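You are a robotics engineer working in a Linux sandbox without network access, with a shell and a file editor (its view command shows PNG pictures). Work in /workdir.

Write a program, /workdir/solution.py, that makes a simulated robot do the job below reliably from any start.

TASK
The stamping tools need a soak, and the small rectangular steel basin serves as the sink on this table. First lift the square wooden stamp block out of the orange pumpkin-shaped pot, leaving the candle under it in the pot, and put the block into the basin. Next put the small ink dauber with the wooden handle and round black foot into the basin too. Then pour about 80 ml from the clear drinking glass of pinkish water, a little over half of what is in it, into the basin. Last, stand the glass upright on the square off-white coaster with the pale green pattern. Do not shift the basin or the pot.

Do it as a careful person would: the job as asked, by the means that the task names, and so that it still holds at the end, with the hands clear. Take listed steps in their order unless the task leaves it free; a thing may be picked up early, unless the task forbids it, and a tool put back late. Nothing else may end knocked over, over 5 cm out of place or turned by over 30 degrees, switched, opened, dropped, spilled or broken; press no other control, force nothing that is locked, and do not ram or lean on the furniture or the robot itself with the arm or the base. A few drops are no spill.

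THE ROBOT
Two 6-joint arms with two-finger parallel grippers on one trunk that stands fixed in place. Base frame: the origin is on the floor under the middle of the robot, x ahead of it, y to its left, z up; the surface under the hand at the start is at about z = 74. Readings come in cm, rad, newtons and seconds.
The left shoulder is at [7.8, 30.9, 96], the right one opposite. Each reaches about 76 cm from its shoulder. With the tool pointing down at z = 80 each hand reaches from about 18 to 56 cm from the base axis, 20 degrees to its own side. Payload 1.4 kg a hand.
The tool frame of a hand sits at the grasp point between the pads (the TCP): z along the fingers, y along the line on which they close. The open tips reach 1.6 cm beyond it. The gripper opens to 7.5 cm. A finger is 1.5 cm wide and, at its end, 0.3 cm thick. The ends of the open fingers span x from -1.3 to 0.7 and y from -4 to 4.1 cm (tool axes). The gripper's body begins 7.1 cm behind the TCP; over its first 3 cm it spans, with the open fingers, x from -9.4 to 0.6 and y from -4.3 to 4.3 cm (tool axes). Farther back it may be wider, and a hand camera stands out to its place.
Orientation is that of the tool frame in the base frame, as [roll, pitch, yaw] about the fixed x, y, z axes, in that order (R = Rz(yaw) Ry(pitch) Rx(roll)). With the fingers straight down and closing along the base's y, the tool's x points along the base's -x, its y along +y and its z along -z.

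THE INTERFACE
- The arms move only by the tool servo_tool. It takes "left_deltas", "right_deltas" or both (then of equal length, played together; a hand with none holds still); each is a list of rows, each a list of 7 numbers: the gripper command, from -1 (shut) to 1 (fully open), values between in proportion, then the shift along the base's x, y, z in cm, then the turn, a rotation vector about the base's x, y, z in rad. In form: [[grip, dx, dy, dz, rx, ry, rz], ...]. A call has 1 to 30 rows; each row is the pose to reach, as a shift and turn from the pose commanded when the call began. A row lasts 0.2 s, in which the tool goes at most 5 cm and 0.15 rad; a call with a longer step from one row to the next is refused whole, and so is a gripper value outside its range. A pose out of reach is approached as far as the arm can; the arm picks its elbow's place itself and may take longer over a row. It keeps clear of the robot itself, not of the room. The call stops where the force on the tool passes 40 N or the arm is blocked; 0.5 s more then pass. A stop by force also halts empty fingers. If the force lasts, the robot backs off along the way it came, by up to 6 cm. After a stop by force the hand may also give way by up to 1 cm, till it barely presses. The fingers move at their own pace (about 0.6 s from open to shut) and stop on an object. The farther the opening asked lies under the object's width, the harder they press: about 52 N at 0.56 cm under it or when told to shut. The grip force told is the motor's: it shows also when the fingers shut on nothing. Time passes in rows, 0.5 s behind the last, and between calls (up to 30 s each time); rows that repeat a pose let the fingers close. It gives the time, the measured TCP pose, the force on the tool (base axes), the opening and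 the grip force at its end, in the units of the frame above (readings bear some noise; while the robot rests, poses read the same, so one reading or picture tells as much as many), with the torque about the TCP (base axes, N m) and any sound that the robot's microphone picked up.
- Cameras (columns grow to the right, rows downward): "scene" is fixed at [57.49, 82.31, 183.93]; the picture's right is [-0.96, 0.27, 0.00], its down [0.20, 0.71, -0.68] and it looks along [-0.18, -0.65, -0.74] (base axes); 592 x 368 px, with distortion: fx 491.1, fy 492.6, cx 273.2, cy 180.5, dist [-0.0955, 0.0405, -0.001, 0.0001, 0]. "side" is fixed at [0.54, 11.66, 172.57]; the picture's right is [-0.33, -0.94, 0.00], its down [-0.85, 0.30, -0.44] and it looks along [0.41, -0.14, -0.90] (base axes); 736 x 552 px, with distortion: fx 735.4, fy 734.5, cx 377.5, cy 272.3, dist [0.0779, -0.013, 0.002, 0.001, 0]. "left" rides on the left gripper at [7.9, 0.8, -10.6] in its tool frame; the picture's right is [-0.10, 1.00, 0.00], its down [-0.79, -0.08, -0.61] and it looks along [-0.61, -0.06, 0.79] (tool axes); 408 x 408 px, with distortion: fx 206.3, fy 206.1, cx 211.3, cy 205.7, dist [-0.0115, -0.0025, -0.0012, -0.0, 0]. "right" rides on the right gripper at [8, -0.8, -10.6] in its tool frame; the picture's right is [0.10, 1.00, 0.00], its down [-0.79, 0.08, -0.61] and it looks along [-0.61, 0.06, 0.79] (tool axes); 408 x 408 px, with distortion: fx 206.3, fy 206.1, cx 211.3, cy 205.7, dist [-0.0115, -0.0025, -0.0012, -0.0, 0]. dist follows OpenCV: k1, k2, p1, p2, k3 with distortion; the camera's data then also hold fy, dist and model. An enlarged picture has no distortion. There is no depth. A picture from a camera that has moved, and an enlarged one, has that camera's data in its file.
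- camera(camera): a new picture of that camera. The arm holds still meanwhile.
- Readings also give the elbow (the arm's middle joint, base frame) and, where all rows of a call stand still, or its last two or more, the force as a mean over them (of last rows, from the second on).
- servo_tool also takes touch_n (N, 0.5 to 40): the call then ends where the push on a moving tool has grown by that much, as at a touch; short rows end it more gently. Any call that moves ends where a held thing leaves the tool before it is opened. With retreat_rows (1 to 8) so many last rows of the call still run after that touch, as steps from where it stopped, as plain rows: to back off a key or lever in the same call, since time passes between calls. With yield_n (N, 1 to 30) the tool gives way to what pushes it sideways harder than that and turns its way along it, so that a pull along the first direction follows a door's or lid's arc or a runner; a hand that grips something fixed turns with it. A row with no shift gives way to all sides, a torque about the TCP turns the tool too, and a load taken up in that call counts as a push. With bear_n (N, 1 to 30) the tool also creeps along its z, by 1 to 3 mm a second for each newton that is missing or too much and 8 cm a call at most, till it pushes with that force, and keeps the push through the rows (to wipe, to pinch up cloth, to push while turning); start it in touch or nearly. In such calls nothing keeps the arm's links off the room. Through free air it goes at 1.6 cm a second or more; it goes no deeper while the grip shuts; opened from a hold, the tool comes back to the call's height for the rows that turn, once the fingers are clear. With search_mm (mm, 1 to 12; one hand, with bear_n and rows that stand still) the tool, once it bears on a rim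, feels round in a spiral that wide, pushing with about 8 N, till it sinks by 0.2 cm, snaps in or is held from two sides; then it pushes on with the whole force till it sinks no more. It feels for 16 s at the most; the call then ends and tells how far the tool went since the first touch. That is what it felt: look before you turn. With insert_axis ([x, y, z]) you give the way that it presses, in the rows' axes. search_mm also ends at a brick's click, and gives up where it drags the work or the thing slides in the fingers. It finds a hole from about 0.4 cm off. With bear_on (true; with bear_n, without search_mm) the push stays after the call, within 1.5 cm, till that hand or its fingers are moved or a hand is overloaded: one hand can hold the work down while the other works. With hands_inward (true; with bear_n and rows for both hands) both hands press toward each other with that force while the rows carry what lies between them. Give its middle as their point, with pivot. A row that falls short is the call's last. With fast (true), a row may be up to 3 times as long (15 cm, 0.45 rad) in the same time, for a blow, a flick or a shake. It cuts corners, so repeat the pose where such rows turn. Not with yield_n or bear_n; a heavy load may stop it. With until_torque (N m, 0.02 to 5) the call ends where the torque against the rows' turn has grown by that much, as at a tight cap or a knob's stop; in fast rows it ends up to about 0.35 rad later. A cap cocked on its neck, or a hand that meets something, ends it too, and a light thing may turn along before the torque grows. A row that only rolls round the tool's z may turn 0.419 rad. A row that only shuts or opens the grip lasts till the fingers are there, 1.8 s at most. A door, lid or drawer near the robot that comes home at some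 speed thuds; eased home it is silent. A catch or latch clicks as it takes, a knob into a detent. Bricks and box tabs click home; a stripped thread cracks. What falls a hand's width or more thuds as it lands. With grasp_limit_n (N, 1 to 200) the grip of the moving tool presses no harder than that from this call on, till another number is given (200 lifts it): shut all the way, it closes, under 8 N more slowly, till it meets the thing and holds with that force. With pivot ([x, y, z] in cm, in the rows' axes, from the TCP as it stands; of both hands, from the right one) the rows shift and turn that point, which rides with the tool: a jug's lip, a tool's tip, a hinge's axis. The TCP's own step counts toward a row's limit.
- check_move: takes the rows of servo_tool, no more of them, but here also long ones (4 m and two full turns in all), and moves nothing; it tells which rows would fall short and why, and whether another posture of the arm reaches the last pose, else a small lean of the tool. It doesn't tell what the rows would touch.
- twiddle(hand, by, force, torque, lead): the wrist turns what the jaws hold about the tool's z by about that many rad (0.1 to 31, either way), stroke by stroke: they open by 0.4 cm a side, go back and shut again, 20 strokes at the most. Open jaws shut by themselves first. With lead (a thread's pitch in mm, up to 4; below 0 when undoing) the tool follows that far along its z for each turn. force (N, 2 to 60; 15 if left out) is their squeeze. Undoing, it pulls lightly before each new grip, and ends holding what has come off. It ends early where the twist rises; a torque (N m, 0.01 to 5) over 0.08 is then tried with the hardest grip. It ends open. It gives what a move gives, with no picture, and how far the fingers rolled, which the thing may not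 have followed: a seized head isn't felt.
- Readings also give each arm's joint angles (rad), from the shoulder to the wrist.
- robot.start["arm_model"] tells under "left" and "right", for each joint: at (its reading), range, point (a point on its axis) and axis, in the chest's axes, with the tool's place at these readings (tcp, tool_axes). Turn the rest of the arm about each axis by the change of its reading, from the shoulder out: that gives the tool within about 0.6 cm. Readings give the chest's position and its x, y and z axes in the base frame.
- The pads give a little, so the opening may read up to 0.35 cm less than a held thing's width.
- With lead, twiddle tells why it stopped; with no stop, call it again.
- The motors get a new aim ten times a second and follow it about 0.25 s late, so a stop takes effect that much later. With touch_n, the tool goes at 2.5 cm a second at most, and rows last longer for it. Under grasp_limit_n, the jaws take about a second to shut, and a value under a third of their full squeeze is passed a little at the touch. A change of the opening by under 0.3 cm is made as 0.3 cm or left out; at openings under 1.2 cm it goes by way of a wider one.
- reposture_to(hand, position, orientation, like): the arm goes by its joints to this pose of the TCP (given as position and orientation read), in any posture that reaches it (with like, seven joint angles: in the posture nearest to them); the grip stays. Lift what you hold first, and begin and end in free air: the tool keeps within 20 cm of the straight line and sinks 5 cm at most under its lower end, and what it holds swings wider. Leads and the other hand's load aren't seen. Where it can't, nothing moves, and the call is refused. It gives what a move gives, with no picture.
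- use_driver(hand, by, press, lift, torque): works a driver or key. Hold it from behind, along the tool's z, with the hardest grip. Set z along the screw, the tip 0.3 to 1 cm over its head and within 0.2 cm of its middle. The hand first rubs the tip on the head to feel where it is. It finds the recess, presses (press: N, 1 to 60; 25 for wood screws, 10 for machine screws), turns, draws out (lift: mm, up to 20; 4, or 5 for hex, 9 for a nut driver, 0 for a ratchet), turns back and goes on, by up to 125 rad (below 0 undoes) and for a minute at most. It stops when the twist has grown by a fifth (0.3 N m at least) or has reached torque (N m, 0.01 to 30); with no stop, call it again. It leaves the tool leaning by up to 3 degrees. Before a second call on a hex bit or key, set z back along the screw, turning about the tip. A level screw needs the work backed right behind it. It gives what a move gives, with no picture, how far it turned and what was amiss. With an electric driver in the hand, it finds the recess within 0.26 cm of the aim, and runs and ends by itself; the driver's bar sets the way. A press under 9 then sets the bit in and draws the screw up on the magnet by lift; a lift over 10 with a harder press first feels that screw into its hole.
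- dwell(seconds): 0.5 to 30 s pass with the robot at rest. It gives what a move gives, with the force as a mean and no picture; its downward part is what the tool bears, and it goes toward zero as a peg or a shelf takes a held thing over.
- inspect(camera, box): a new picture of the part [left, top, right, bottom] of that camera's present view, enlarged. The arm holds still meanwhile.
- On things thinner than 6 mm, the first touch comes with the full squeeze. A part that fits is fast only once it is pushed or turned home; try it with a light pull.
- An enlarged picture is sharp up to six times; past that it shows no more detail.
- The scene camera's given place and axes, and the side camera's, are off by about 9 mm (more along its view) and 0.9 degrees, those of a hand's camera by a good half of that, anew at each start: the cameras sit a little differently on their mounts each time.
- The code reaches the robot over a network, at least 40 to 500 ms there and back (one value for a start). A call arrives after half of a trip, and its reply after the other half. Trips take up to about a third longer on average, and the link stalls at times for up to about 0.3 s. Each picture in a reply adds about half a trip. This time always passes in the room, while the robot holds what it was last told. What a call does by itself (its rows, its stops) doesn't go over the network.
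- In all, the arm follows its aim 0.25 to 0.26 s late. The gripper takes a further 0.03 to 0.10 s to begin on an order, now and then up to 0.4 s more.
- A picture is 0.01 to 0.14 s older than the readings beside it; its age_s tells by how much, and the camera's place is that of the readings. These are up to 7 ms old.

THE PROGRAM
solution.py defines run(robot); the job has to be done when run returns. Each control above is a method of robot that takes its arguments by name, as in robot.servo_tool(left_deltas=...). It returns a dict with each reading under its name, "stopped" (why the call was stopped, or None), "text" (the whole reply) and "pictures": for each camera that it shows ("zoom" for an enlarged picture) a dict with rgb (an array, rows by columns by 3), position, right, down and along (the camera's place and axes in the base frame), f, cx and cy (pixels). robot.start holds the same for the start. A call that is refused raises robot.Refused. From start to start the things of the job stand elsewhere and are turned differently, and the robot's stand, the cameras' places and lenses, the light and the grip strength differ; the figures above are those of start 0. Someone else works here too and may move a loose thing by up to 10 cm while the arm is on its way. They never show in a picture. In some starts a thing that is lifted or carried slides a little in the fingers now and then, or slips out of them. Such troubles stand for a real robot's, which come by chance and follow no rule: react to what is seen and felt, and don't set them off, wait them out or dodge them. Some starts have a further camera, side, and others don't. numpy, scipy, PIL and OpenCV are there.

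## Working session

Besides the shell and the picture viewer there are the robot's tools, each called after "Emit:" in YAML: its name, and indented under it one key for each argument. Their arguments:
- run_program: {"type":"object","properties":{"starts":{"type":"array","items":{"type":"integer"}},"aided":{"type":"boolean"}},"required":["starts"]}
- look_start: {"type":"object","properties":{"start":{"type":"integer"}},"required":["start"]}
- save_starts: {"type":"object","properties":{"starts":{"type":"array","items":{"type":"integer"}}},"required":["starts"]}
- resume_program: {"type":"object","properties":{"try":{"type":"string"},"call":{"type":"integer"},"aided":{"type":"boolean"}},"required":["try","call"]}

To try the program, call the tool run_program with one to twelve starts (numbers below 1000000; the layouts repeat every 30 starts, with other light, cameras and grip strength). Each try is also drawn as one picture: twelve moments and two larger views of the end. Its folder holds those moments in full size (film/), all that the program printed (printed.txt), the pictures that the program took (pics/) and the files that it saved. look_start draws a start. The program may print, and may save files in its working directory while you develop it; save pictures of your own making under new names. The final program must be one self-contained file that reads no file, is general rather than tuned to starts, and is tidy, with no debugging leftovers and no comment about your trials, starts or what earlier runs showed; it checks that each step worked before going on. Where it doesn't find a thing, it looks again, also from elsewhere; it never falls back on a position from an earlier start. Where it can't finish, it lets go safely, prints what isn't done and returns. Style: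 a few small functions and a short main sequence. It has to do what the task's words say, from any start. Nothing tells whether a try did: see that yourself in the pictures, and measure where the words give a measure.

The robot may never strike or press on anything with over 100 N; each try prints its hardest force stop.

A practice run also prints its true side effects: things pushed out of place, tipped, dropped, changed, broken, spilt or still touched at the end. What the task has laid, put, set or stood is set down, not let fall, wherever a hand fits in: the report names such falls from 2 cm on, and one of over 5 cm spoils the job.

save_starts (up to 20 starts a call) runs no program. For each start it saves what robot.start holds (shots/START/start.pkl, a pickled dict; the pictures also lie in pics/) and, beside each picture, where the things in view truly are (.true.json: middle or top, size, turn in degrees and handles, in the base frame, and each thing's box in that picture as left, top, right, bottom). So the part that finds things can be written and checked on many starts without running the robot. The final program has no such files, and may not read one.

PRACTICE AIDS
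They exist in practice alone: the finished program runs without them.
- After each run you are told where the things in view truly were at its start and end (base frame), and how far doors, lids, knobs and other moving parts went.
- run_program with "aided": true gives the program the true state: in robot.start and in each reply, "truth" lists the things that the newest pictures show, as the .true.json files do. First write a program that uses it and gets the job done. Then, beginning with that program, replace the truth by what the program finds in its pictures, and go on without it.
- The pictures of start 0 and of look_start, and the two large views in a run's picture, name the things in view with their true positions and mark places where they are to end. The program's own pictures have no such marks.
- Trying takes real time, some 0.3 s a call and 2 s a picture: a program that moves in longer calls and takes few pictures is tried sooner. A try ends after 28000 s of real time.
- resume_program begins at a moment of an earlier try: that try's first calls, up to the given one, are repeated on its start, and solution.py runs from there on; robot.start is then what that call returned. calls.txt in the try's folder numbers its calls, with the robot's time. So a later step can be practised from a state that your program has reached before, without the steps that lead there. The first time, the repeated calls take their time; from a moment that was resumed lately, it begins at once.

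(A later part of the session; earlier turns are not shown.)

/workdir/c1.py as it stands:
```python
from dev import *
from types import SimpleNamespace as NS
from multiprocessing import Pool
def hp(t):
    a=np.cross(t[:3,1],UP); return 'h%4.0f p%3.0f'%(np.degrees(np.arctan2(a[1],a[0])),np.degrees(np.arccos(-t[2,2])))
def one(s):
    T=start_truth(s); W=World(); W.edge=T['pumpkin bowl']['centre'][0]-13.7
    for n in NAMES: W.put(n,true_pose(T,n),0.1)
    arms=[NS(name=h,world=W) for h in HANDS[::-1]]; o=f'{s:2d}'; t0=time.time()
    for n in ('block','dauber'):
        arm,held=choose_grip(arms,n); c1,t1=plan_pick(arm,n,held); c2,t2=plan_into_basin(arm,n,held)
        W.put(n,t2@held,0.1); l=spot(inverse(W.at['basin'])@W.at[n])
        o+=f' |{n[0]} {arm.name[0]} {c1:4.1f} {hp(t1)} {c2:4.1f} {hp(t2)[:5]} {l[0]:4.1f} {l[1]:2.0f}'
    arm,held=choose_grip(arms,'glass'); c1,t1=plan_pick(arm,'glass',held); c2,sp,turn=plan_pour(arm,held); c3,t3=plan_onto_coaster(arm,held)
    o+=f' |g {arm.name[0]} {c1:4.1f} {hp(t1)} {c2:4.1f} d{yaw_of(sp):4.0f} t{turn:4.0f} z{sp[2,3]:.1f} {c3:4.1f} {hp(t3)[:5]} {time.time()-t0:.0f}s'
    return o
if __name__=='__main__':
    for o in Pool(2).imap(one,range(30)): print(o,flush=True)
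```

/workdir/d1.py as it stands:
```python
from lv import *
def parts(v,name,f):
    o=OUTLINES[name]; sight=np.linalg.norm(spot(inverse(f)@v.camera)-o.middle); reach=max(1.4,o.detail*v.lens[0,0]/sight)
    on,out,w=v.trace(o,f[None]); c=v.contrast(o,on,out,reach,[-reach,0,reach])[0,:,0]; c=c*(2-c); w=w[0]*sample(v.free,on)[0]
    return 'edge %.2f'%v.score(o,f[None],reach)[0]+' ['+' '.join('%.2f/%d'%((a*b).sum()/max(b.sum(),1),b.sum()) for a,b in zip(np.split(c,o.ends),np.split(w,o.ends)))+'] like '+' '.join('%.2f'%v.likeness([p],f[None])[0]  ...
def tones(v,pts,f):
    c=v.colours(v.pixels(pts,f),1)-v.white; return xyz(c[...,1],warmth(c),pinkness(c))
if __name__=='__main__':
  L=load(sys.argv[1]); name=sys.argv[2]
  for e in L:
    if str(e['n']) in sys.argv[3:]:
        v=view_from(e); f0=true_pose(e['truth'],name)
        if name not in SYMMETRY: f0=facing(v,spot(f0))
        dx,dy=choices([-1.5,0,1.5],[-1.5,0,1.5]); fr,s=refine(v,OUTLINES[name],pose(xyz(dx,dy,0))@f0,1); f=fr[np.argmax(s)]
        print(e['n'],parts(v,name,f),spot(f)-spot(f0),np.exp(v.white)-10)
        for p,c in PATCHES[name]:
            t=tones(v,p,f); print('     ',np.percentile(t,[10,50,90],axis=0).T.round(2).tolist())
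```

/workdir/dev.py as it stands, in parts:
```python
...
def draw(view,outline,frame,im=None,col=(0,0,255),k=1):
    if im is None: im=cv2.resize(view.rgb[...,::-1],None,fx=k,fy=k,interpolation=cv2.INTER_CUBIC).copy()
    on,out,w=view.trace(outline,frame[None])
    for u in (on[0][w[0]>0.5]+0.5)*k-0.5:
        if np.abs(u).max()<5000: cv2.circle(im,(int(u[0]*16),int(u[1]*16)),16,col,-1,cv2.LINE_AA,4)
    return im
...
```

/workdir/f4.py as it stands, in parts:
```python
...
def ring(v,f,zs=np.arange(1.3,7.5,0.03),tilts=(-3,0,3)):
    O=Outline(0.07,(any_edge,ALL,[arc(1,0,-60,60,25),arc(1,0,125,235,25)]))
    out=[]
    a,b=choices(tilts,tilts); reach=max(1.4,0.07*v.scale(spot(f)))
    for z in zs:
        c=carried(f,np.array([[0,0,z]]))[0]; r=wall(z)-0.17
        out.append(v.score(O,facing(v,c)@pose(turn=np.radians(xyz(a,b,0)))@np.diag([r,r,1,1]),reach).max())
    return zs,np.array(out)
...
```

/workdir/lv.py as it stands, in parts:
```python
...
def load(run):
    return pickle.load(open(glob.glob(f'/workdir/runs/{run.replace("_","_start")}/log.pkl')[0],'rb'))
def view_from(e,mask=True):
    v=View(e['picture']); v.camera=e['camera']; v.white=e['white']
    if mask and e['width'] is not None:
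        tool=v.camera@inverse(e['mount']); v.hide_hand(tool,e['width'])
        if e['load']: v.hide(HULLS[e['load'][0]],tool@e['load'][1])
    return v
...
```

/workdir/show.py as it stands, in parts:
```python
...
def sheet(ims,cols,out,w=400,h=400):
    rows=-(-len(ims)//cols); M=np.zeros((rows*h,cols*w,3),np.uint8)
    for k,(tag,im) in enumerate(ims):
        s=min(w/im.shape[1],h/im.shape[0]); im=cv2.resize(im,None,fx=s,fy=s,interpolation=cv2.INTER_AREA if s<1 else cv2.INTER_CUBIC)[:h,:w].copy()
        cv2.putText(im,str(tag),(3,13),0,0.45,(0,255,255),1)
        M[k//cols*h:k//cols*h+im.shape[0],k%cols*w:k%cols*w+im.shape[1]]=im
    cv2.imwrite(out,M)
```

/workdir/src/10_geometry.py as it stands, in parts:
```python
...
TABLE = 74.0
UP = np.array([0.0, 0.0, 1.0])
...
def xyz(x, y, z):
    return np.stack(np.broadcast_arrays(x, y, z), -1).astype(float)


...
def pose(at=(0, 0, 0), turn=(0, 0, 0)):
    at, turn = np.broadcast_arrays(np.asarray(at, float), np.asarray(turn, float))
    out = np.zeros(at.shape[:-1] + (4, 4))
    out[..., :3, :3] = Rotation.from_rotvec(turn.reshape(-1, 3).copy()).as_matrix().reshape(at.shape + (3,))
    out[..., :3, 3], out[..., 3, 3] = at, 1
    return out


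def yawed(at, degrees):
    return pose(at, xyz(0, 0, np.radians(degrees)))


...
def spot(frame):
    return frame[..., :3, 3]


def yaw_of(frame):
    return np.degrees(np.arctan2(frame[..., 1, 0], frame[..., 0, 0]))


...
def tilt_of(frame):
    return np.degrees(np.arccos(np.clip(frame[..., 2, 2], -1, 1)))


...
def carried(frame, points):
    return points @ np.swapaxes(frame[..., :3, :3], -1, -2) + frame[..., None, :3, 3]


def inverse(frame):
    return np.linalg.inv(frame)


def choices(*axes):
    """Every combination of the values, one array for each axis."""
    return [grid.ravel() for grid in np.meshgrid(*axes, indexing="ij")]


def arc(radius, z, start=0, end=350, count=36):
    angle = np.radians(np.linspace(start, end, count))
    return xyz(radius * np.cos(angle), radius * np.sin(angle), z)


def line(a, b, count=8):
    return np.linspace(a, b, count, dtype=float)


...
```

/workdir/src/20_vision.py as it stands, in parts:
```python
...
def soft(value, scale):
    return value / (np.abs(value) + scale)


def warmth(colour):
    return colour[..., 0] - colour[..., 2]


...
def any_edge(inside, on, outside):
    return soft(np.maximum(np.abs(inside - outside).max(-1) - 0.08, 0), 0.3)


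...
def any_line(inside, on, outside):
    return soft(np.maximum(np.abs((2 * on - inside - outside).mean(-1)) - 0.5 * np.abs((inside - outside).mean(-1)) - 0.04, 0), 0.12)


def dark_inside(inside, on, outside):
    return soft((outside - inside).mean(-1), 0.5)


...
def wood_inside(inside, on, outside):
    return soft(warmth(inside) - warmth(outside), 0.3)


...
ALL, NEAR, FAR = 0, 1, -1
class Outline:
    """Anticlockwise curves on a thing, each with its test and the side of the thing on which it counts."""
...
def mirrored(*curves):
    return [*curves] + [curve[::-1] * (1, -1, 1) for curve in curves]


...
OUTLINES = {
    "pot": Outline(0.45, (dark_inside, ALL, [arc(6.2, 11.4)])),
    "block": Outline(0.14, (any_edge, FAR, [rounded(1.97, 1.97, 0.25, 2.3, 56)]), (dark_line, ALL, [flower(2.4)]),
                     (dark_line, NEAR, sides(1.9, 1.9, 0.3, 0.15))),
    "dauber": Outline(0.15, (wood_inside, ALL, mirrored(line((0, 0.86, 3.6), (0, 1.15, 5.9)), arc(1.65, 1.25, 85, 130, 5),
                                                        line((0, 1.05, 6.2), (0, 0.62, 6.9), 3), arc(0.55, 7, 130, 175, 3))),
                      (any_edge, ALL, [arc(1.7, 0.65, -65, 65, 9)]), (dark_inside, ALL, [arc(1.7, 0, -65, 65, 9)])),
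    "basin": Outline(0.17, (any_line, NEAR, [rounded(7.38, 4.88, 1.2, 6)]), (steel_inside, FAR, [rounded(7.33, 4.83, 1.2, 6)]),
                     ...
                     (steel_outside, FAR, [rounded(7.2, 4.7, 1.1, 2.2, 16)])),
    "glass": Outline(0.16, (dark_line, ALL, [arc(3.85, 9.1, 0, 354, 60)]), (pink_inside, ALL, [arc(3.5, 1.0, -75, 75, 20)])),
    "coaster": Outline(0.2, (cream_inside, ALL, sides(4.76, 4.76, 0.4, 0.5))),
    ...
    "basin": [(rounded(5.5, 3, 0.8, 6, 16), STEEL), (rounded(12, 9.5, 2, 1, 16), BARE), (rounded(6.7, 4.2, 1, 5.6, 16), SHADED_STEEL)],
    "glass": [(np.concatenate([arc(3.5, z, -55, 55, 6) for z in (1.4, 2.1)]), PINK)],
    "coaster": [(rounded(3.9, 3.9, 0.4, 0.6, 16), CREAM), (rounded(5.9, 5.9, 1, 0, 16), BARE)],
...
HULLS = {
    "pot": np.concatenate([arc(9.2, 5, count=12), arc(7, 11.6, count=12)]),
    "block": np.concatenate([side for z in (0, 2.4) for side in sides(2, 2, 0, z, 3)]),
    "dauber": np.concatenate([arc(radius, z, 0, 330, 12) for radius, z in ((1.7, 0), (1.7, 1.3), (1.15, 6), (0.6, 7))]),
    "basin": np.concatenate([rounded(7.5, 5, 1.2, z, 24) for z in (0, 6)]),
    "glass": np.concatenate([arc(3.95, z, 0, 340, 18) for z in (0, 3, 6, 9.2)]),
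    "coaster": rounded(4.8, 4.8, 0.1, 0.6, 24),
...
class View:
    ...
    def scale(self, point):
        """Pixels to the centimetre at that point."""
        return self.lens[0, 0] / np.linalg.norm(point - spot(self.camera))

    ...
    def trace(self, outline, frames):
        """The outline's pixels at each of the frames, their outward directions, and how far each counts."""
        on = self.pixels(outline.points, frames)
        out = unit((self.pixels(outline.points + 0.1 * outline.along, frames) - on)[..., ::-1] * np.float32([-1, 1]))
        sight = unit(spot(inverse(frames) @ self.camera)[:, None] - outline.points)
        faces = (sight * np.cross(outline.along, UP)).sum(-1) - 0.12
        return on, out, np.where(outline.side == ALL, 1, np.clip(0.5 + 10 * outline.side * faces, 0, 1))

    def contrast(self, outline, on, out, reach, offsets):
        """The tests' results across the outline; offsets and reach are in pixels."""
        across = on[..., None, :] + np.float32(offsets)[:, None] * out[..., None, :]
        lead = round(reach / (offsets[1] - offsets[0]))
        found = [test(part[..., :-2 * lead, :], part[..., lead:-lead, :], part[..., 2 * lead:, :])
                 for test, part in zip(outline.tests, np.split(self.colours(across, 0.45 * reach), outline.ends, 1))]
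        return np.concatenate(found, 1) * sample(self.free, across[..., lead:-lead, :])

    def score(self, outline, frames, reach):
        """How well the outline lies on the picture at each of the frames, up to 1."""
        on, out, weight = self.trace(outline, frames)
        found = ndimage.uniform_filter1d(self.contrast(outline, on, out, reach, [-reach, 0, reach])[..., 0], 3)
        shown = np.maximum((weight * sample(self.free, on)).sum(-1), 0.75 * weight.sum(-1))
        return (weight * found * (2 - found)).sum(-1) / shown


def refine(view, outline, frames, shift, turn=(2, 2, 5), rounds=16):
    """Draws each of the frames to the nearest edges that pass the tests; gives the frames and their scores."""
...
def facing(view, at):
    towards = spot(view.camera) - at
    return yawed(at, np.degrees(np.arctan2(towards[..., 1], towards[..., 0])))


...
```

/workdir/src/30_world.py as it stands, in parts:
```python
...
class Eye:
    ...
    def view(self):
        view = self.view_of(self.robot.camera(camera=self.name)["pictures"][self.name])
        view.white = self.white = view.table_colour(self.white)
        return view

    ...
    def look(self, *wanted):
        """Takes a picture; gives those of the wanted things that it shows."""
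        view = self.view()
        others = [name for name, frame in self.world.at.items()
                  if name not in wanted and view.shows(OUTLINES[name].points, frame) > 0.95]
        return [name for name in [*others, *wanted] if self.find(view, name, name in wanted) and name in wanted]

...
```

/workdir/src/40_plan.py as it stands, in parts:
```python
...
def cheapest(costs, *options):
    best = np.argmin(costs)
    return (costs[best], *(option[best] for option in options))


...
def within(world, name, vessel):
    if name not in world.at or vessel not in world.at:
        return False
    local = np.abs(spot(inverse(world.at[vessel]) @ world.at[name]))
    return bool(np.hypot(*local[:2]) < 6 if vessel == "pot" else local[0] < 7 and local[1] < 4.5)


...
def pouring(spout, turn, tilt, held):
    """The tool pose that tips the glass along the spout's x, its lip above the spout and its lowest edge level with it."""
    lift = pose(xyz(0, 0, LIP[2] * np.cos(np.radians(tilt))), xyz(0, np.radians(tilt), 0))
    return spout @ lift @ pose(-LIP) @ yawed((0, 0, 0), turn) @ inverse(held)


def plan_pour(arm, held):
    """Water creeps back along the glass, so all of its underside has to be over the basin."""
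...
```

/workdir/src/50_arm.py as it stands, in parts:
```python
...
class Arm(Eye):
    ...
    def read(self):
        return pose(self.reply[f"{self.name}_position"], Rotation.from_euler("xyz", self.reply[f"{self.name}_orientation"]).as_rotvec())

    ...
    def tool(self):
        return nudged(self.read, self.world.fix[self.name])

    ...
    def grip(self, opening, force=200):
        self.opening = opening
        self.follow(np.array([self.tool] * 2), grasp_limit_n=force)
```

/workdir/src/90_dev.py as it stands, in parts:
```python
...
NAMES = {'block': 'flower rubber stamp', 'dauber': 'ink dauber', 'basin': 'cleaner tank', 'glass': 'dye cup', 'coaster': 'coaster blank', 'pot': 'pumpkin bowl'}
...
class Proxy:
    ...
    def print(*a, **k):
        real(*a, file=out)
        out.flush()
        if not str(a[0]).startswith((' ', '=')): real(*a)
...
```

View /workdir/v/a.png

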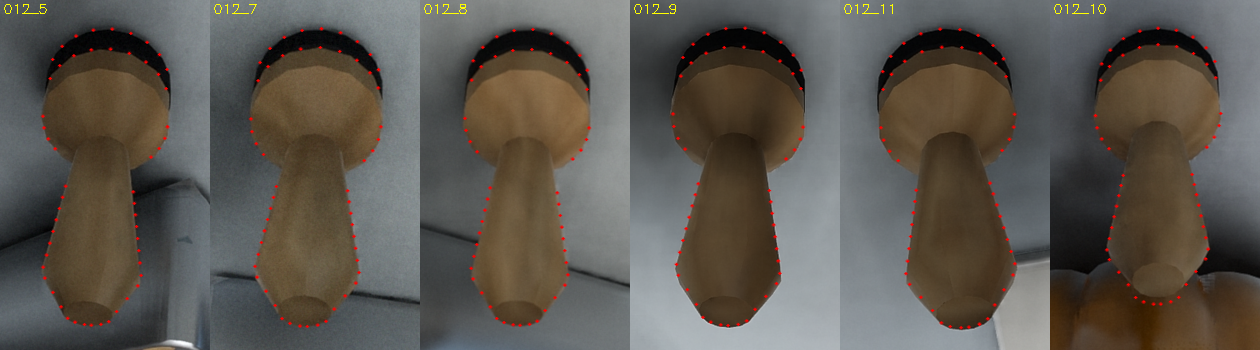

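```bash
cd /workdir && cp -r src src_old1 && python - <<'E'
import re
def sub(f,a,b):
    s=open(f).read(); assert s.count(a)==1,(f,a,s.count(a)); open(f,'w').write(s.replace(a,b))
V='src/20_vision.py'
sub(V,'''def dark_inside(''','''def edge_or_line(inside, on, outside):
    return np.maximum(any_edge(inside, on, outside), any_line(inside, on, outside))


def dark_inside(''')
sub(V,'return soft(warmth(inside) - warmth(outside), 0.3)','return soft(np.abs(warmth(outside) - 0.55) - np.abs(warmth(inside) - 0.55), 0.25)')
sub(V,'''mirrored(line((0, 0.86, 3.6), (0, 1.15, 5.9)), arc(1.65, 1.25, 85, 130, 5),
                                                        line((0, 1.05, 6.2), (0, 0.62, 6.9), 3), arc(0.55, 7, 130, 175, 3))),
                      (any_edge, ALL, [arc(1.7, 0.65, -65, 65, 9)]), (dark_inside, ALL, [arc(1.7, 0, -65, 65, 9)])),''',
'''mirrored(line((0, 0.85, 3.4), (0, 1.19, 5.8)), arc(1.67, 1.3, 85, 125, 4),
                                                        line((0, 1.12, 6.1), (0, 0.67, 6.9), 3), arc(0.62, 7, 125, 172, 3))),
                      (any_edge, ALL, [arc(1.68, 0.65, -65, 65, 9)]), (dark_inside, ALL, [arc(1.68, 0, -65, 65, 9)])),''')
sub(V,'(pink_inside, ALL, [arc(3.5, 1.0, -75, 75, 20)])','(pink_inside, ALL, [arc(3.4, 1.1, -70, 70, 20)])')
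sub(V,'[arc(3.5, z, -55, 55, 6) for z in (1.4, 2.1)]','[arc(3.4, z, -55, 55, 6) for z in (1.5, 2.1)]')
sub(V,'[arc(3.95, z, 0, 340, 18) for z in (0, 3, 6, 9.2)]','[arc(3.5 + 0.05 * z, z, 0, 340, 18) for z in (0, 3, 6, 9.2)]')
open('src/25_water.py','w').write('''# ---------------------------------------------------------------- the glass from close by, and its water

GLASS_FLOOR, GLASS_TAPER = 1.13, 0.049
GLASS_WALLS = Outline(0.1, (edge_or_line, ALL, [arc(3.85, 9.1, 0, 352, 45), *mirrored(line((0.85, 3.83, 8.6), (0.78, 3.46, 1), 14))]),
                      (any_edge, ALL, [arc(3.47, 0.05, -72, 72, 24), arc(3.4, GLASS_FLOOR, -55, 55, 16)]))
# The near and the far edge of the water's surface: each is sharp, and it is pinker below than above.
SHORES = [arc(1, 0, 60, -60, 25), arc(1, 0, 125, 235, 25)]
WATER_LINES = [Outline(0.07, (any_edge, ALL, SHORES)), Outline(0.2, (pink_inside, ALL, SHORES))]


def bore(height):
    return 3.33 + GLASS_TAPER * height


def tilt_keeping(water):
    """The tilt in degrees at which just so many ml stay in the glass."""
    x, z = choices(np.arange(-3.8, 3.8, 0.05), np.arange(GLASS_FLOOR + 0.025, 9.2, 0.05))
    slices = 2 * np.sqrt(np.maximum(bore(z) ** 2 - x ** 2, 0)) * 0.05 ** 2
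    leaves_at = np.degrees(np.arctan2(9.2 - z, bore(9.2) - x))
    order = np.argsort(-np.minimum(leaves_at, 90))
    return np.interp(water, np.cumsum(slices[order]), leaves_at[order])


def fit_glass(view, expected):
    """The pose of the glass near the expected one, in which it may have slid or swung, and its score."""
    sight = spot(inverse(expected) @ view.camera)
    expected = expected @ yawed((0, 0, 0), np.degrees(np.arctan2(sight[1], sight[0])))
    ahead, up, swing = choices([-0.7, 0, 0.7], np.arange(-1, 1.1, 0.5), np.radians(np.arange(-12, 13, 4)))
    starts = expected @ pose(xyz(ahead, 0, 8 + up), xyz(0, swing, 0)) @ pose(-8 * UP)
    frames, scores = refine(view, GLASS_WALLS, starts, 0.35, (2.5, 2.5, 0.1))
    scores -= 0.015 * np.linalg.norm(carried(frames, HULLS["glass"]) - carried(expected, HULLS["glass"]), axis=-1).mean(-1)
    frames, scores = refine(view, GLASS_WALLS, frames[np.argsort(-scores)[:5]], 0.15, (1.5, 1.5, 0.1))
    return frames[np.argmax(scores)], scores.max()


def water_in(view, glass, expected):
    """The ml in the upright glass, by the ring where the surface meets the wall, and the score of that ring."""
    level, roll, pitch = choices(np.arange(GLASS_FLOOR + 0.4, 7.5, 0.04), np.arange(-3, 4, 1.5), np.arange(-3, 4, 1.5))
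    water = np.pi / 3 / GLASS_TAPER * (bore(level) ** 3 - bore(GLASS_FLOOR) ** 3)
    rings = facing(view, carried(glass, xyz(0, 0, level))) @ pose(turn=np.radians(xyz(roll, pitch, 0)))
    rings[:, :3, :2] *= bore(level)[:, None, None]
    scores = sum(view.score(lines, rings, max(1.4, lines.detail * view.scale(spot(glass)))) for lines in WATER_LINES)
    best = np.argmax(scores - 0.004 * (roll ** 2 + pitch ** 2) - ((water - expected) / 100) ** 2)
    return water[best], scores[best]
''')
E
cat > f8.py <<'E'
from lv import *
from multiprocessing import Pool
def one(r):
    o=[]; held=None
    for e in load(r):
        if e['picture']['f']<210: continue
        v=view_from(dict(e,load=None)); tool=v.camera@inverse(e['mount'])
        if e['load'] and e['load'][0]=='glass' and not e['found'] and e['n'] not in (117,120,118,121)*r.startswith('009'):
            f,sc=fit_glass(v,tool@(e['load'][1] if held is None else held)); held=inverse(tool)@f; k='hand '
            x='rim %s pitch %.1f roll %.1f tilt %.1f/%d'%(carried(held,np.array([[0,0,9.2]]))[0],np.degrees(np.arctan2(-held[0,2],-held[2,2])),np.degrees(held[1,2]),tilt_of(f),e['truth'].get('dye cup',{}).get('tilt',-1))
        elif e['found'] and e['found'][0][0]=='glass' and e['n']>10:
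            v.camera=e['found'][0][3]; f,sc=fit_glass(v,e['found'][0][1]); k='table'; x='tilt %.1f'%tilt_of(f)
        else: continue
        o.append('%-6s %3d %s sc %.2f | %.0f ml %.2f | %s'%(r,e['n'],k,sc,*water_in(v,f,100),x))
    return o
if __name__=='__main__':
    print([(w,round(tilt_keeping(w),1)) for w in (40,48,57,65,70,80,100,145,170)])
    for o in Pool(2).imap(one,sys.argv[1:]): print('\n'.join(o))
E
time python f8.py 012_7 012_8 012_9 012_11 012_5 009_1 009_3
```

```text
[(40, np.float64(70.6)), (48, np.float64(68.5)), (57, np.float64(66.3)), (65, np.float64(64.4)), (70, np.float64(63.3)), (80, np.float64(61.2)), (100, np.float64(57.2)), (145, np.float64(49.2)), (170, np.float64(44.6))]
012_7   80 table sc 0.60 | 143 ml 1.21 | tilt 0.8
012_7   83 table sc 0.65 | 136 ml 1.04 | tilt 0.0
012_7   91 hand  sc 0.81 | 148 ml 0.79 | rim [-0.8  -3.67 -0.95] pitch 30.1 roll -0.2 tilt 1.0/1
012_7  100 hand  sc 0.74 | 146 ml 1.00 | rim [-0.5  -3.67 -0.6 ] pitch 27.3 roll -0.8 tilt 2.3/1
012_7  112 hand  sc 0.73 | 65 ml 1.23 | rim [-0.5  -3.65 -0.62] pitch 27.1 roll -0.3 tilt 3.9/2
012_7  121 hand  sc 0.75 | 71 ml 0.94 | rim [-0.37 -3.66 -0.07] pitch 25.0 roll -0.6 tilt 4.2/4
012_7  131 table sc 0.62 | 63 ml 1.05 | tilt 1.9
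012_8   81 table sc 0.62 | 141 ml 1.12 | tilt 3.1
012_8   84 table sc 0.76 | 140 ml 0.60 | tilt 2.2
012_8   92 hand  sc 0.77 | 144 ml 1.05 | rim [-0.72 -3.54 -0.45] pitch 42.9 roll 0.9 tilt 1.9/1
012_8  100 hand  sc 0.75 | 140 ml 0.85 | rim [-0.59 -3.66 -0.67] pitch 42.2 roll -0.8 tilt 3.3/2
012_8  112 hand  sc 0.67 | 62 ml 0.85 | rim [-1.04 -3.93 -0.41] pitch 46.8 roll -3.1 tilt 4.8/1
012_8  121 hand  sc 0.72 | 77 ml 1.10 | rim [-1.23 -3.82  1.  ] pitch 50.7 roll -1.4 tilt 6.7/1
012_8  131 table sc 0.64 | 50 ml 0.67 | tilt 5.6
012_9   81 table sc 0.63 | 138 ml 1.31 | tilt 1.4
012_9   84 table sc 0.71 | 140 ml 1.12 | tilt 1.4
012_9   92 hand  sc 0.78 | 138 ml 0.98 | rim [-0.52 -3.71 -0.4 ] pitch 33.4 roll -3.7 tilt 3.7/5
012_9  101 hand  sc 0.76 | 143 ml 1.04 | rim [-0.51 -3.74 -0.33] pitch 33.7 roll -3.8 tilt 1.8/1
012_9  113 hand  sc 0.78 | 48 ml 1.14 | rim [-0.49 -3.71 -0.43] pitch 33.2 roll -3.5 tilt 5.3/5
012_9  122 hand  sc 0.68 | 50 ml 1.30 | rim [-0.56 -3.84 -0.16] pitch 33.9 roll -4.7 tilt 2.8/1
012_9  132 table sc 0.67 | 44 ml 1.40 | tilt 1.6
012_11  81 table sc 0.65 | 143 ml 1.10 | tilt 1.7
012_11  91 hand  sc 0.72 | 144 ml 1.10 | rim [-0.54  3.42 -0.82] pitch 57.5 roll 2.5 tilt 3.4/4
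012_11 101 hand  sc 0.72 | 144 ml 0.80 | rim [-0.5   3.38 -0.84] pitch 57.4 roll 2.0 tilt 2.8/3
012_11 113 hand  sc 0.75 | 57 ml 1.21 | rim [-0.51  3.37 -0.79] pitch 57.5 roll 1.5 tilt 5.4/7
012_11 122 hand  sc 0.71 | 51 ml 1.10 | rim [-0.47  3.36 -1.07] pitch 55.4 roll 1.9 tilt 4.3/3
012_11 132 table sc 0.65 | 51 ml 1.19 | tilt 0.7
012_5   81 table sc 0.66 | 143 ml 1.25 | tilt 4.2
012_5   84 table sc 0.71 | 144 ml 0.90 | tilt 4.2
012_5   92 hand  sc 0.75 | 144 ml 1.24 | rim [-0.23  3.65 -0.1 ] pitch 49.0 roll 3.2 tilt 3.7/7
012_5  101 hand  sc 0.75 | 146 ml 1.29 | rim [-0.22  3.68 -0.15] pitch 49.0 roll 3.2 tilt 3.2/6
012_5  113 hand  sc 0.75 | 47 ml 1.21 | rim [-0.27  3.66 -0.15] pitch 48.9 roll 2.4 tilt 6.1/9
012_5  121 hand  sc 0.74 | 47 ml 1.20 | rim [-0.36  3.62  0.15] pitch 49.8 roll 2.2 tilt 0.5/4
012_5  131 table sc 0.66 | 39 ml 1.16 | tilt 1.2
009_1   84 table sc 0.67 | 141 ml 1.28 | tilt 3.4
009_1   88 table sc 0.64 | 144 ml 1.19 | tilt 2.3
009_1   98 hand  sc 0.73 | 140 ml 1.06 | rim [-0.61  3.7  -0.49] pitch 38.6 roll 2.4 tilt 2.6/2
009_1  112 hand  sc 0.72 | 146 ml 1.41 | rim [-0.55  3.66 -0.56] pitch 39.2 roll 2.8 tilt 2.6/2
009_1  124 hand  sc 0.73 | 53 ml 1.08 | rim [-0.69  3.64 -0.39] pitch 38.7 roll 2.3 tilt 7.6/7
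009_1  144 table sc 0.66 | 51 ml 1.17 | tilt 4.2
009_3   87 table sc 0.61 | 144 ml 1.25 | tilt 1.7
009_3   90 table sc 0.71 | 143 ml 1.18 | tilt 2.3
009_3   99 hand  sc 0.83 | 143 ml 1.02 | rim [-0.83 -3.6  -1.03] pitch 28.5 roll 0.4 tilt 0.8/2
009_3  112 hand  sc 0.79 | 143 ml 1.20 | rim [-0.41 -3.66 -0.24] pitch 24.6 roll -0.2 tilt 5.2/5
009_3  125 hand  sc 0.78 | 76 ml 0.92 | rim [-0.47 -3.69 -0.24] pitch 25.0 roll 0.1 tilt 3.6/4
009_3  143 table sc 0.60 | 71 ml 1.27 | tilt 1.5
real	0m19.751s
user	0m33.420s
sys	0m1.092s
```

```bash
cd /workdir && cat > f9.py <<'E'
from lv import *
from multiprocessing import Pool
FL=Outline(0.2,(pink_inside,ALL,[arc(3.4,GLASS_FLOOR,-55,55,16)]))
def sharp(v,O,fr,reach):
    on,out,w=v.trace(O,fr); c=v.contrast(O,on,out,reach,np.arange(-3,4)*reach); c=ndimage.uniform_filter1d(c,3,axis=1); c=c*(2-c)
    return (c[...,2]-0.5*(c[...,0]+c[...,4])).mean(1)
def cands(view,expected):
    sight = spot(inverse(expected) @ view.camera)
    expected = expected @ yawed((0, 0, 0), np.degrees(np.arctan2(sight[1], sight[0])))
    ahead, up, swing = choices([-0.7, 0, 0.7], np.arange(-1.5, 1.6, 0.5), np.radians(np.arange(-12, 13, 4)))
    starts = expected @ pose(xyz(ahead, 0, 8 + up), xyz(0, swing, 0)) @ pose(-8 * UP)
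    fr,s=refine(view, GLASS_WALLS, starts, 0.35, (2.5, 2.5, 0.1))
    return refine(view, GLASS_WALLS, fr, 0.1, (1, 1, 0.1),8)
def one(r):
    o=[]
    for e in load(r):
        if e['picture']['f']<210: continue
        v=view_from(dict(e,load=None)); tool=v.camera@inverse(e['mount'])
        if e['load'] and e['load'][0]=='glass' and not e['found'] and e['n'] not in (117,120,118,121)*r.startswith('009'): f0=tool@e['load'][1]; k='hand '
        elif e['found'] and e['found'][0][0]=='glass' and e['n']>110: v.camera=e['found'][0][3]; f0=e['found'][0][1]; k='table'; tool=pose(spot(f0)+9.2*UP,(np.pi,0,0))
        else: continue
        fr,s=cands(v,f0); sc=v.scale(spot(f0)+4*UP); a=sharp(v,GLASS_WALLS,fr,max(1.4,.1*sc)); b=v.score(FL,fr,.2*sc); P=carried(fr,np.array([[0,0,0],[0,0,9.2]])); x=''
        for S in (s,a,s+a+0.2*b):
            i=np.argmax(S); far=np.linalg.norm(P-P[i],axis=-1).max(1)>0.5; h=inverse(tool)@fr[i]
            x+='| %.2f/%.2f z%5.2f p%4.1f r%4.1f '%(S[i],S[far].max(),carried(h,np.array([[0,0,9.2]]))[0,2],np.degrees(np.arctan2(-h[0,2],-h[2,2])),np.degrees(h[1,2]))
        o.append('%-6s %3d %s %s %.0f ml'%(r,e['n'],k,x,water_in(v,fr[i],100)[0]))
    return o
if __name__=='__main__':
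    for o in Pool(2).imap(one,sys.argv[1:]): print('\n'.join(o))
E
time python f9.py 012_7 012_8 012_9 012_11 012_5 009_1 009_3
```

```text
012_7   91 hand  | 0.81/0.72 z-0.95 p30.1 r-0.2 | 0.32/0.22 z-1.00 p27.8 r 0.8 | 1.21/1.14 z-0.95 p30.1 r-0.2  148 ml
012_7  100 hand  | 0.74/0.68 z-0.61 p27.3 r-0.6 | 0.21/0.18 z-0.61 p27.3 r-0.6 | 1.12/1.01 z-0.61 p27.3 r-0.6  146 ml
012_7  112 hand  | 0.74/0.69 z-0.61 p27.0 r-0.2 | 0.20/0.20 z-0.62 p27.1 r-0.2 | 1.10/1.06 z-0.61 p27.0 r-0.2  65 ml
012_7  121 hand  | 0.76/0.61 z-0.07 p25.0 r-0.6 | 0.27/0.19 z-0.11 p21.7 r 1.0 | 1.14/0.90 z-0.08 p24.8 r-0.7  71 ml
012_7  131 table | 0.62/0.56 z-0.04 p 0.6 r 1.9 | 0.24/0.17 z-0.05 p 0.7 r 2.0 | 1.00/0.76 z-0.05 p 0.7 r 2.0  63 ml
012_8   92 hand  | 0.77/0.65 z-0.46 p42.8 r 0.9 | 0.25/0.19 z-0.45 p42.8 r 0.9 | 0.99/0.84 z-0.45 p42.8 r 0.9  144 ml
012_8  100 hand  | 0.76/0.68 z-0.69 p42.0 r-0.6 | 0.25/0.20 z-0.69 p42.0 r-0.6 | 1.04/1.00 z-0.69 p42.0 r-0.6  141 ml
012_8  112 hand  | 0.64/0.63 z-1.19 p45.5 r 0.5 | 0.20/0.20 z 0.34 p50.5 r-0.9 | 0.95/0.91 z-1.19 p45.4 r 0.4  54 ml
012_8  121 hand  | 0.74/0.70 z 1.05 p50.3 r-1.3 | 0.25/0.24 z 1.04 p33.6 r 4.1 | 1.08/1.02 z 1.05 p50.3 r-1.3  77 ml
012_8  131 table | 0.65/0.63 z 0.45 p 3.1 r-4.9 | 0.22/0.19 z-0.02 p-0.4 r-0.6 | 0.99/0.80 z-0.07 p 0.6 r-1.2  60 ml
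012_9   92 hand  | 0.78/0.64 z-0.40 p33.4 r-3.7 | 0.31/0.24 z-0.48 p31.0 r-2.3 | 1.21/1.03 z-0.48 p31.0 r-2.3  141 ml
012_9  101 hand  | 0.79/0.66 z-0.42 p33.3 r-2.8 | 0.24/0.18 z-0.42 p33.3 r-2.8 | 1.16/0.97 z-0.42 p33.3 r-2.8  143 ml
012_9  113 hand  | 0.76/0.66 z-0.38 p33.3 r-3.7 | 0.23/0.21 z-0.38 p33.3 r-3.7 | 1.12/1.02 z-0.38 p33.3 r-3.7  48 ml
012_9  122 hand  | 0.71/0.65 z-0.14 p34.0 r-5.0 | 0.26/0.25 z-0.14 p33.9 r-5.0 | 1.04/0.98 z-0.14 p34.0 r-5.0  51 ml
012_9  132 table | 0.67/0.66 z 0.01 p 1.0 r-0.6 | 0.21/0.20 z-0.01 p 0.9 r-0.9 | 1.02/0.93 z 0.01 p 1.0 r-0.6  44 ml
012_11  91 hand  | 0.72/0.64 z-0.82 p57.6 r 2.5 | 0.31/0.19 z-0.81 p57.7 r 2.7 | 1.20/0.95 z-0.82 p57.6 r 2.6  144 ml
012_11 101 hand  | 0.72/0.64 z-0.84 p57.4 r 2.5 | 0.31/0.20 z-0.84 p57.4 r 2.3 | 1.21/0.98 z-0.84 p57.4 r 2.3  144 ml
012_11 113 hand  | 0.74/0.63 z-0.83 p57.1 r 2.1 | 0.29/0.18 z-0.83 p57.2 r 2.0 | 1.21/0.91 z-0.83 p57.1 r 2.2  57 ml
012_11 122 hand  | 0.73/0.64 z-1.13 p54.9 r 1.7 | 0.28/0.22 z-1.00 p55.9 r 2.0 | 1.18/1.02 z-1.13 p54.9 r 1.7  51 ml
012_11 132 table | 0.65/0.58 z-0.02 p 0.2 r 0.6 | 0.26/0.21 z-0.03 p 1.1 r 1.2 | 1.06/0.86 z-0.03 p 0.6 r 0.8  50 ml
012_5   92 hand  | 0.76/0.61 z-0.10 p49.0 r 3.1 | 0.30/0.22 z-0.09 p49.1 r 3.2 | 0.81/0.79 z-0.10 p49.0 r 3.1  144 ml
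012_5  101 hand  | 0.76/0.60 z-0.14 p49.0 r 3.1 | 0.31/0.22 z-0.15 p49.0 r 3.1 | 0.85/0.84 z-0.14 p49.0 r 3.1  146 ml
012_5  113 hand  | 0.76/0.62 z-0.14 p49.1 r 2.5 | 0.32/0.24 z-0.17 p48.8 r 2.1 | 0.88/0.78 z-0.14 p49.1 r 2.5  47 ml
012_5  121 hand  | 0.73/0.58 z 0.17 p49.9 r 2.1 | 0.32/0.19 z 0.14 p49.7 r 2.3 | 1.11/0.78 z 0.14 p49.7 r 2.3  47 ml
012_5  131 table | 0.66/0.63 z 0.03 p-0.0 r 0.8 | 0.29/0.20 z 0.13 p 0.3 r 1.8 | 1.08/0.89 z 0.03 p-0.0 r 0.8  39 ml
009_1   98 hand  | 0.74/0.70 z-0.48 p38.1 r 2.6 | 0.22/0.21 z-0.63 p44.9 r 2.4 | 0.90/0.87 z 1.37 p41.1 r 4.3  113 ml
009_1  112 hand  | 0.72/0.66 z-0.54 p39.3 r 2.8 | 0.23/0.17 z-0.54 p39.3 r 2.8 | 0.98/0.87 z-0.43 p38.8 r 2.7  143 ml
009_1  124 hand  | 0.74/0.67 z-0.45 p39.2 r 1.9 | 0.23/0.21 z 1.49 p52.4 r 4.9 | 1.01/0.94 z-0.45 p39.2 r 1.9  56 ml
009_1  144 table | 0.69/0.60 z-0.01 p 2.2 r-4.0 | 0.34/0.26 z-0.02 p 1.7 r-3.4 | 1.16/0.94 z-0.02 p 1.7 r-3.4  51 ml
009_3   99 hand  | 0.84/0.71 z-1.03 p28.5 r 0.3 | 0.35/0.27 z-1.08 p25.3 r 1.6 | 1.30/1.11 z-1.03 p28.5 r 0.3  143 ml
009_3  112 hand  | 0.80/0.69 z-0.24 p24.7 r-0.1 | 0.24/0.23 z-0.25 p24.2 r-0.5 | 1.17/1.05 z-0.25 p24.2 r-0.5  143 ml
009_3  125 hand  | 0.79/0.66 z-0.26 p24.3 r-0.1 | 0.27/0.24 z-0.44 p18.5 r-0.7 | 1.19/1.10 z-0.26 p24.3 r-0.1  76 ml
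009_3  143 table | 0.60/0.60 z 0.87 p 4.7 r-4.3 | 0.20/0.20 z 0.25 p-3.8 r 7.6 | 0.93/0.86 z 0.05 p 0.4 r 1.4  71 ml
real	0m23.143s
user	0m39.981s
sys	0m1.545s
```

```bash
cd /workdir && cat > ed.py <<'E'
def sub(f,a,b):
    import glob
    f=glob.glob(f'/workdir/src/{f}*.py')[0]; s=open(f).read(); assert s.count(a)==1,(f,a,s.count(a)); open(f,'w').write(s.replace(a,b))
E
python - <<'E'
from ed import sub
sub('25','scores -= 0.015 *','scores -= 0.06 *')
sub('25','frames[np.argsort(-scores)[:5]], 0.15','frames[np.argsort(-scores)[:3]], 0.15')
sub('40','z - TABLE + 3,','z - TABLE + 1.2,')
sub('40','''# the widths that tell it is held, and how far above it the hand takes its last look.
Grip = namedtuple("Grip", "height pad opening widths hover")
GRIPS = {"block": Grip(2.15, (-0.3, 0, 0.7), 5.8, (3.4, 4.6), 4.0),
         "dauber": Grip(6.0, (-0.3, 0, 0.7), 4.8, (1.5, 2.7), 3.5),
         "glass": Grip(8.2, (0, 0, 0), 3.6, (0.2, 1.8), 4.0)}''',
'''# the widths that tell it is held, how far above it the hand takes its last look, and how far it is lifted.
Grip = namedtuple("Grip", "height pad opening widths hover lift")
GRIPS = {"block": Grip(2.15, (-0.3, 0, 0.7), 5.8, (3.4, 4.6), 4.0, 6.5),
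         "dauber": Grip(5.4, (-0.3, 0, 0.7), 4.8, (1.5, 2.7), 4.0, 4.0),
         "glass": Grip(7.7, (0, 0, 0), 3.8, (0.15, 1.2), 4.0, 3.0)}''')
sub('40','at = xyz(abs(side) * (pitch - 35) / 40, 3.8 * side, grip.height)','at = xyz(0, 3.65 * side, grip.height) + abs(side) * xyz((pitch - 48) / 50, 0, pitch / 65)')
sub('40','for up in (0, grip.hover))','for up in (0, max(grip.hover, grip.lift)))')
sub('40','''    return cheapest(costs, spouts, turn)''','''    return cheapest(costs, pouring(spouts, turn, 0, held), spouts)''')
sub('40','for tilt in (0, 30, 55, 72):','for tilt in (0, 30, 52, 69):')
sub('30','"glass": (0.24,','"glass": (0.28,')
E
python - <<'E'
import re
s=open('/workdir/c1.py').read().replace("c2,sp,turn=plan_pour(arm,held)","c2,t2,sp=plan_pour(arm,held); turn=yaw_of(t2@held)-yaw_of(sp)"); open('/workdir/c1.py','w').write(s)
E
time python c1.py
```

```text
 0 |b l  0.2 h   0 p 20  0.8 h -20 -1.5 -1 |d r  0.0 h  40 p 20  1.0 h  50  3.6  1 |g r  0.5 h  90 p 20  2.0 d-130 t 129 z83.0  0.0 h  20 14s
 1 |b l  0.1 h   0 p 15  0.6 h   0 -3.0  0 |d r  0.3 h  60 p 35  0.8 h  20  2.7  1 |g r  0.0 h -10 p 30  2.7 d 150 t-144 z83.0  0.0 h  10 13s
 2 |b l  1.4 h   0 p 40  0.7 h -10 -1.5  1 |d r  0.0 h  40 p 35  1.1 h  10  3.6 -1 |g r  0.3 h  10 p 60  1.8 d -68 t  94 z83.0  0.0 h  20 13s
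 3 |b l  0.5 h   0 p 25  0.3 h -20 -1.5  0 |d r  0.0 h  30 p 20  1.0 h  50  3.6 -1 |g r  0.4 h  80 p 25  1.8 d -90 t  95 z83.0  0.1 h -10 13s
 4 |b l  1.4 h   0 p 40  1.0 h -20  1.5  1 |d r  0.0 h  40 p 40  1.3 h  20 -3.6 -1 |g r  0.4 h  80 p 45  3.3 d-108 t 125 z83.0  0.1 h -20 17s
 5 |b l  0.5 h   0 p 25  1.4 h   0 -3.0  0 |d r  0.2 h  60 p 30  1.1 h  10  1.8 -1 |g r  0.0 h   0 p 35  3.1 d-140 t 122 z83.0  0.1 h  10 13s
 6 |b r  1.6 h  90 p 40  2.1 h  20 -1.5  0 |d r  0.0 h  30 p 45  1.3 h  10  3.6 -1 |g r  0.0 h   0 p 50  3.2 d 115 t-115 z83.0  0.2 h  50 17s
 7 |b l  1.1 h   0 p 35  1.4 h   0  1.5 -1 |d r  0.0 h  20 p 35  0.9 h  20 -3.6  1 |g r  0.4 h -80 p 40  2.3 d 135 t-123 z83.0  0.1 h  10 14s
 8 |b r  2.0 h  90 p 45  4.9 h  80 -1.5  1 |d r  0.0 h  20 p 45  1.2 h   0  3.6 -1 |g r  0.0 h   0 p 55  2.6 d -67 t 104 z83.0  0.2 h -60 17s
 9 |b l  1.0 h   0 p 35  0.4 h -20 -0.0 -1 |d r  0.0 h  30 p 25  1.8 h -20 -4.5  2 |g r  0.4 h  90 p 35  1.6 d -92 t 110 z83.0  0.1 h -10 14s
10 |b l  0.2 h   0 p 20  0.3 h -60  1.5  0 |d r  0.1 h  70 p 25  0.9 h  30 -3.6 -1 |g r  0.5 h -80 p 20  2.4 d 175 t-153 z83.0  0.0 h -10 12s
11 |b l  0.1 h   0 p 15  0.5 h   0  3.0  0 |d l  0.0 h -50 p 30  0.8 h -20 -2.7  1 |g r  0.1 h -10 p 60  3.7 d 178 t-106 z83.0  0.0 h  20 14s
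12 |b l  0.1 h   0 p 15  0.6 h   0  3.0  0 |d l  0.0 h -50 p 25  1.0 h -10 -2.7  1 |g r  0.8 h -70 p 40  3.1 d-175 t 237 z83.0  0.1 h  20 15s
13 |b l  1.0 h   0 p 35  2.5 h -10  1.5 -1 |d r  0.3 h  80 p 30  0.8 h  10 -3.6  1 |g r  1.1 h -70 p 45  2.0 d 124 t-101 z83.0  0.1 h  40 13s
14 |b l  0.1 h   0 p 15  1.1 h -10 -3.0  0 |d l  0.0 h -50 p 35  1.2 h -20  1.8 -1 |g r  0.0 h  10 p 45  4.2 d 158 t-125 z83.0  0.1 h  50 21s
15 |b l  1.0 h   0 p 35  1.9 h -80 -1.5 -1 |d r  0.0 h  40 p 45  2.1 h  20  2.7  2 |g r  0.0 h   0 p 65  6.9 d 162 t-107 z83.0  0.1 h  20 20s
16 |b l  0.1 h   0 p 15  0.5 h   0  3.0  0 |d l  0.0 h -40 p 30  0.8 h -10 -2.7  1 |g r  0.4 h -70 p 35  3.1 d 177 t-134 z83.0  0.0 h  10 16s
17 |b l  1.1 h   0 p 35  2.8 h -70  1.5  1 |d r  0.0 h  30 p 40  1.5 h   0 -2.7 -1 |g r  0.0 h   0 p 45  3.7 d 151 t-113 z83.0  0.2 h  30 21s
18 |b l  0.2 h   0 p 20  0.8 h -20  3.0  0 |d l  0.0 h -20 p 35  0.9 h -30 -2.7  1 |g r  0.0 h   0 p 40  2.9 d 158 t-123 z83.0  0.1 h  10 16s
19 |b r  5.1 h  90 p 50  1.8 h   0 -1.5 -1 |d r  0.0 h  40 p 45  1.2 h  20  3.6  1 |g r  0.0 h  20 p 50  3.6 d -92 t 115 z83.0  0.1 h -30 19s
20 |b l  0.2 h   0 p 20  1.4 h  10  3.0  1 |d l  0.0 h -50 p 30  1.0 h -10 -2.7  1 |g r  0.4 h  90 p 40  2.1 d -75 t 111 z83.0  0.1 h  20 16s
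21 |b l  1.4 h   0 p 40  2.2 h  10  1.5  0 |d r  0.1 h  70 p 40  1.4 h  10 -3.6  1 |g r  0.1 h  20 p 50  2.5 d -74 t 103 z83.0  0.1 h   0 17s
22 |b r  4.7 h  90 p 50  2.2 h   0 -0.0  1 |d r  0.0 h  50 p 45  2.0 h   0  4.5 -2 |g r  0.0 h  20 p 50  3.0 d -80 t 103 z83.0  0.1 h -10 21s
23 |b l  0.2 h   0 p 20  0.2 h -70  1.5  0 |d r  0.0 h  30 p 20  0.9 h  30 -3.6 -1 |g r  0.5 h -80 p 20  1.9 d 178 t -81 z83.0  0.0 h  10 13s
24 |b l  1.0 h   0 p 35  1.8 h -20 -1.5 -0 |d r  0.0 h  40 p 45  1.2 h  20  3.6 -1 |g r  0.0 h -10 p 65  3.3 d 163 t-107 z83.0  0.0 h  20 14s
25 |b l  0.2 h   0 p 20  1.0 h -10 -1.5 -1 |d r  0.0 h  50 p 20  1.0 h   0  3.6 -1 |g r  0.8 h  80 p 40  1.8 d -73 t  87 z83.0  0.0 h  40 14s
26 |b l  1.5 h   0 p 40  4.7 h   0  1.5 -1 |d r  0.0 h  40 p 40  1.3 h  20 -3.6  1 |g r  0.0 h -10 p 60  2.8 d 154 t-106 z83.0  0.2 h  50 16s
27 |b l  0.2 h   0 p 20  0.6 h -10  3.0  0 |d l  0.4 h   0 p 30  1.1 h -20 -1.8 -1 |g r  0.0 h   0 p 30  2.2 d 150 t-132 z83.0  0.0 h  20 13s
28 |b l  1.0 h   0 p 35  1.3 h -10 -1.5 -0 |d l  0.0 h -40 p 35  1.5 h -10  3.6  2 |g r  0.6 h  80 p 45  2.1 d-111 t 113 z83.0  0.1 h -20 15s
29 |b l  0.4 h   0 p 25  0.7 h -40  1.5  0 |d l  0.0 h -50 p 35  1.0 h -20 -3.6 -1 |g r  0.7 h  20 p 55  5.0 d-114 t 116 z83.0  0.1 h -10 14s
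real	3m52.776s
user	6m47.120s
sys	0m51.155s
```

```bash
cd /workdir && cat > f2.py <<'E'
from d1 import *
ims=[]
for r in ('012_5','012_7','012_8','012_9','012_11','012_12'):
    L=load(r)
    for name in ('block','dauber'):
        E=[e for e in L if not e['load'] and e['step'].startswith('check') and any(f[0]==name for f in e['found']) and e['n']<(50 if name=='block' else 100) and (name=='block')==(e['n']<50) and within(type('W',(),dict(at=e['at'])),name,'basin')]
        e=E[-1]; v=view_from(e); f=max([f for f in e['found'] if f[0]==name],key=lambda f:f[2]); v.camera=f[3]
        print(r,e['n'],name,'%.2f'%f[2],parts(v,name,f[1]),e['truth'][NAMES[name]]['tilt'])
        ims.append((f"{r}:{e['n']}",draw(v,OUTLINES[name],f[1])))
sheet(ims[0::2]+ims[1::2],6,'v/a.png',225,225)
E
python f2.py
```

```text
012_5 45 block 0.70 edge 0.70 [0.82/40 0.78/40 -0.33/10] like 1.00 3
012_5 78 dauber 0.58 edge 0.72 [0.87/36 0.59/9 0.17/9] like 1.00 0.15 0
012_7 44 block 0.71 edge 0.72 [0.83/40 0.77/40 -0.24/10] like 1.00 3
012_7 77 dauber 0.58 edge 0.76 [0.85/36 0.79/9 0.30/9] like 0.94 0.00 0
012_8 45 block 0.69 edge 0.70 [0.84/40 0.75/40 -0.36/10] like 1.00 3
012_8 78 dauber 0.42 edge 0.51 [0.76/36 0.00/9 -0.09/9] like 0.94 0.30 0
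012_9 45 block 0.69 edge 0.70 [0.81/40 0.76/40 -0.28/10] like 1.00 3
012_9 78 dauber 0.37 edge 0.46 [0.34/36 0.54/9 0.61/9] like 1.00 0.15 0
012_11 44 block 0.66 edge 0.68 [0.76/40 0.78/40 -0.36/10] like 1.00 3
012_11 77 dauber 0.57 edge 0.75 [0.84/36 0.60/9 0.52/9] like 1.00 0.00 0
012_12 44 block 0.68 edge 0.69 [0.78/40 0.78/40 -0.36/10] like 1.00 3
012_12 76 dauber 0.62 edge 0.78 [0.86/36 0.82/9 0.35/9] like 1.00 0.15 0
```

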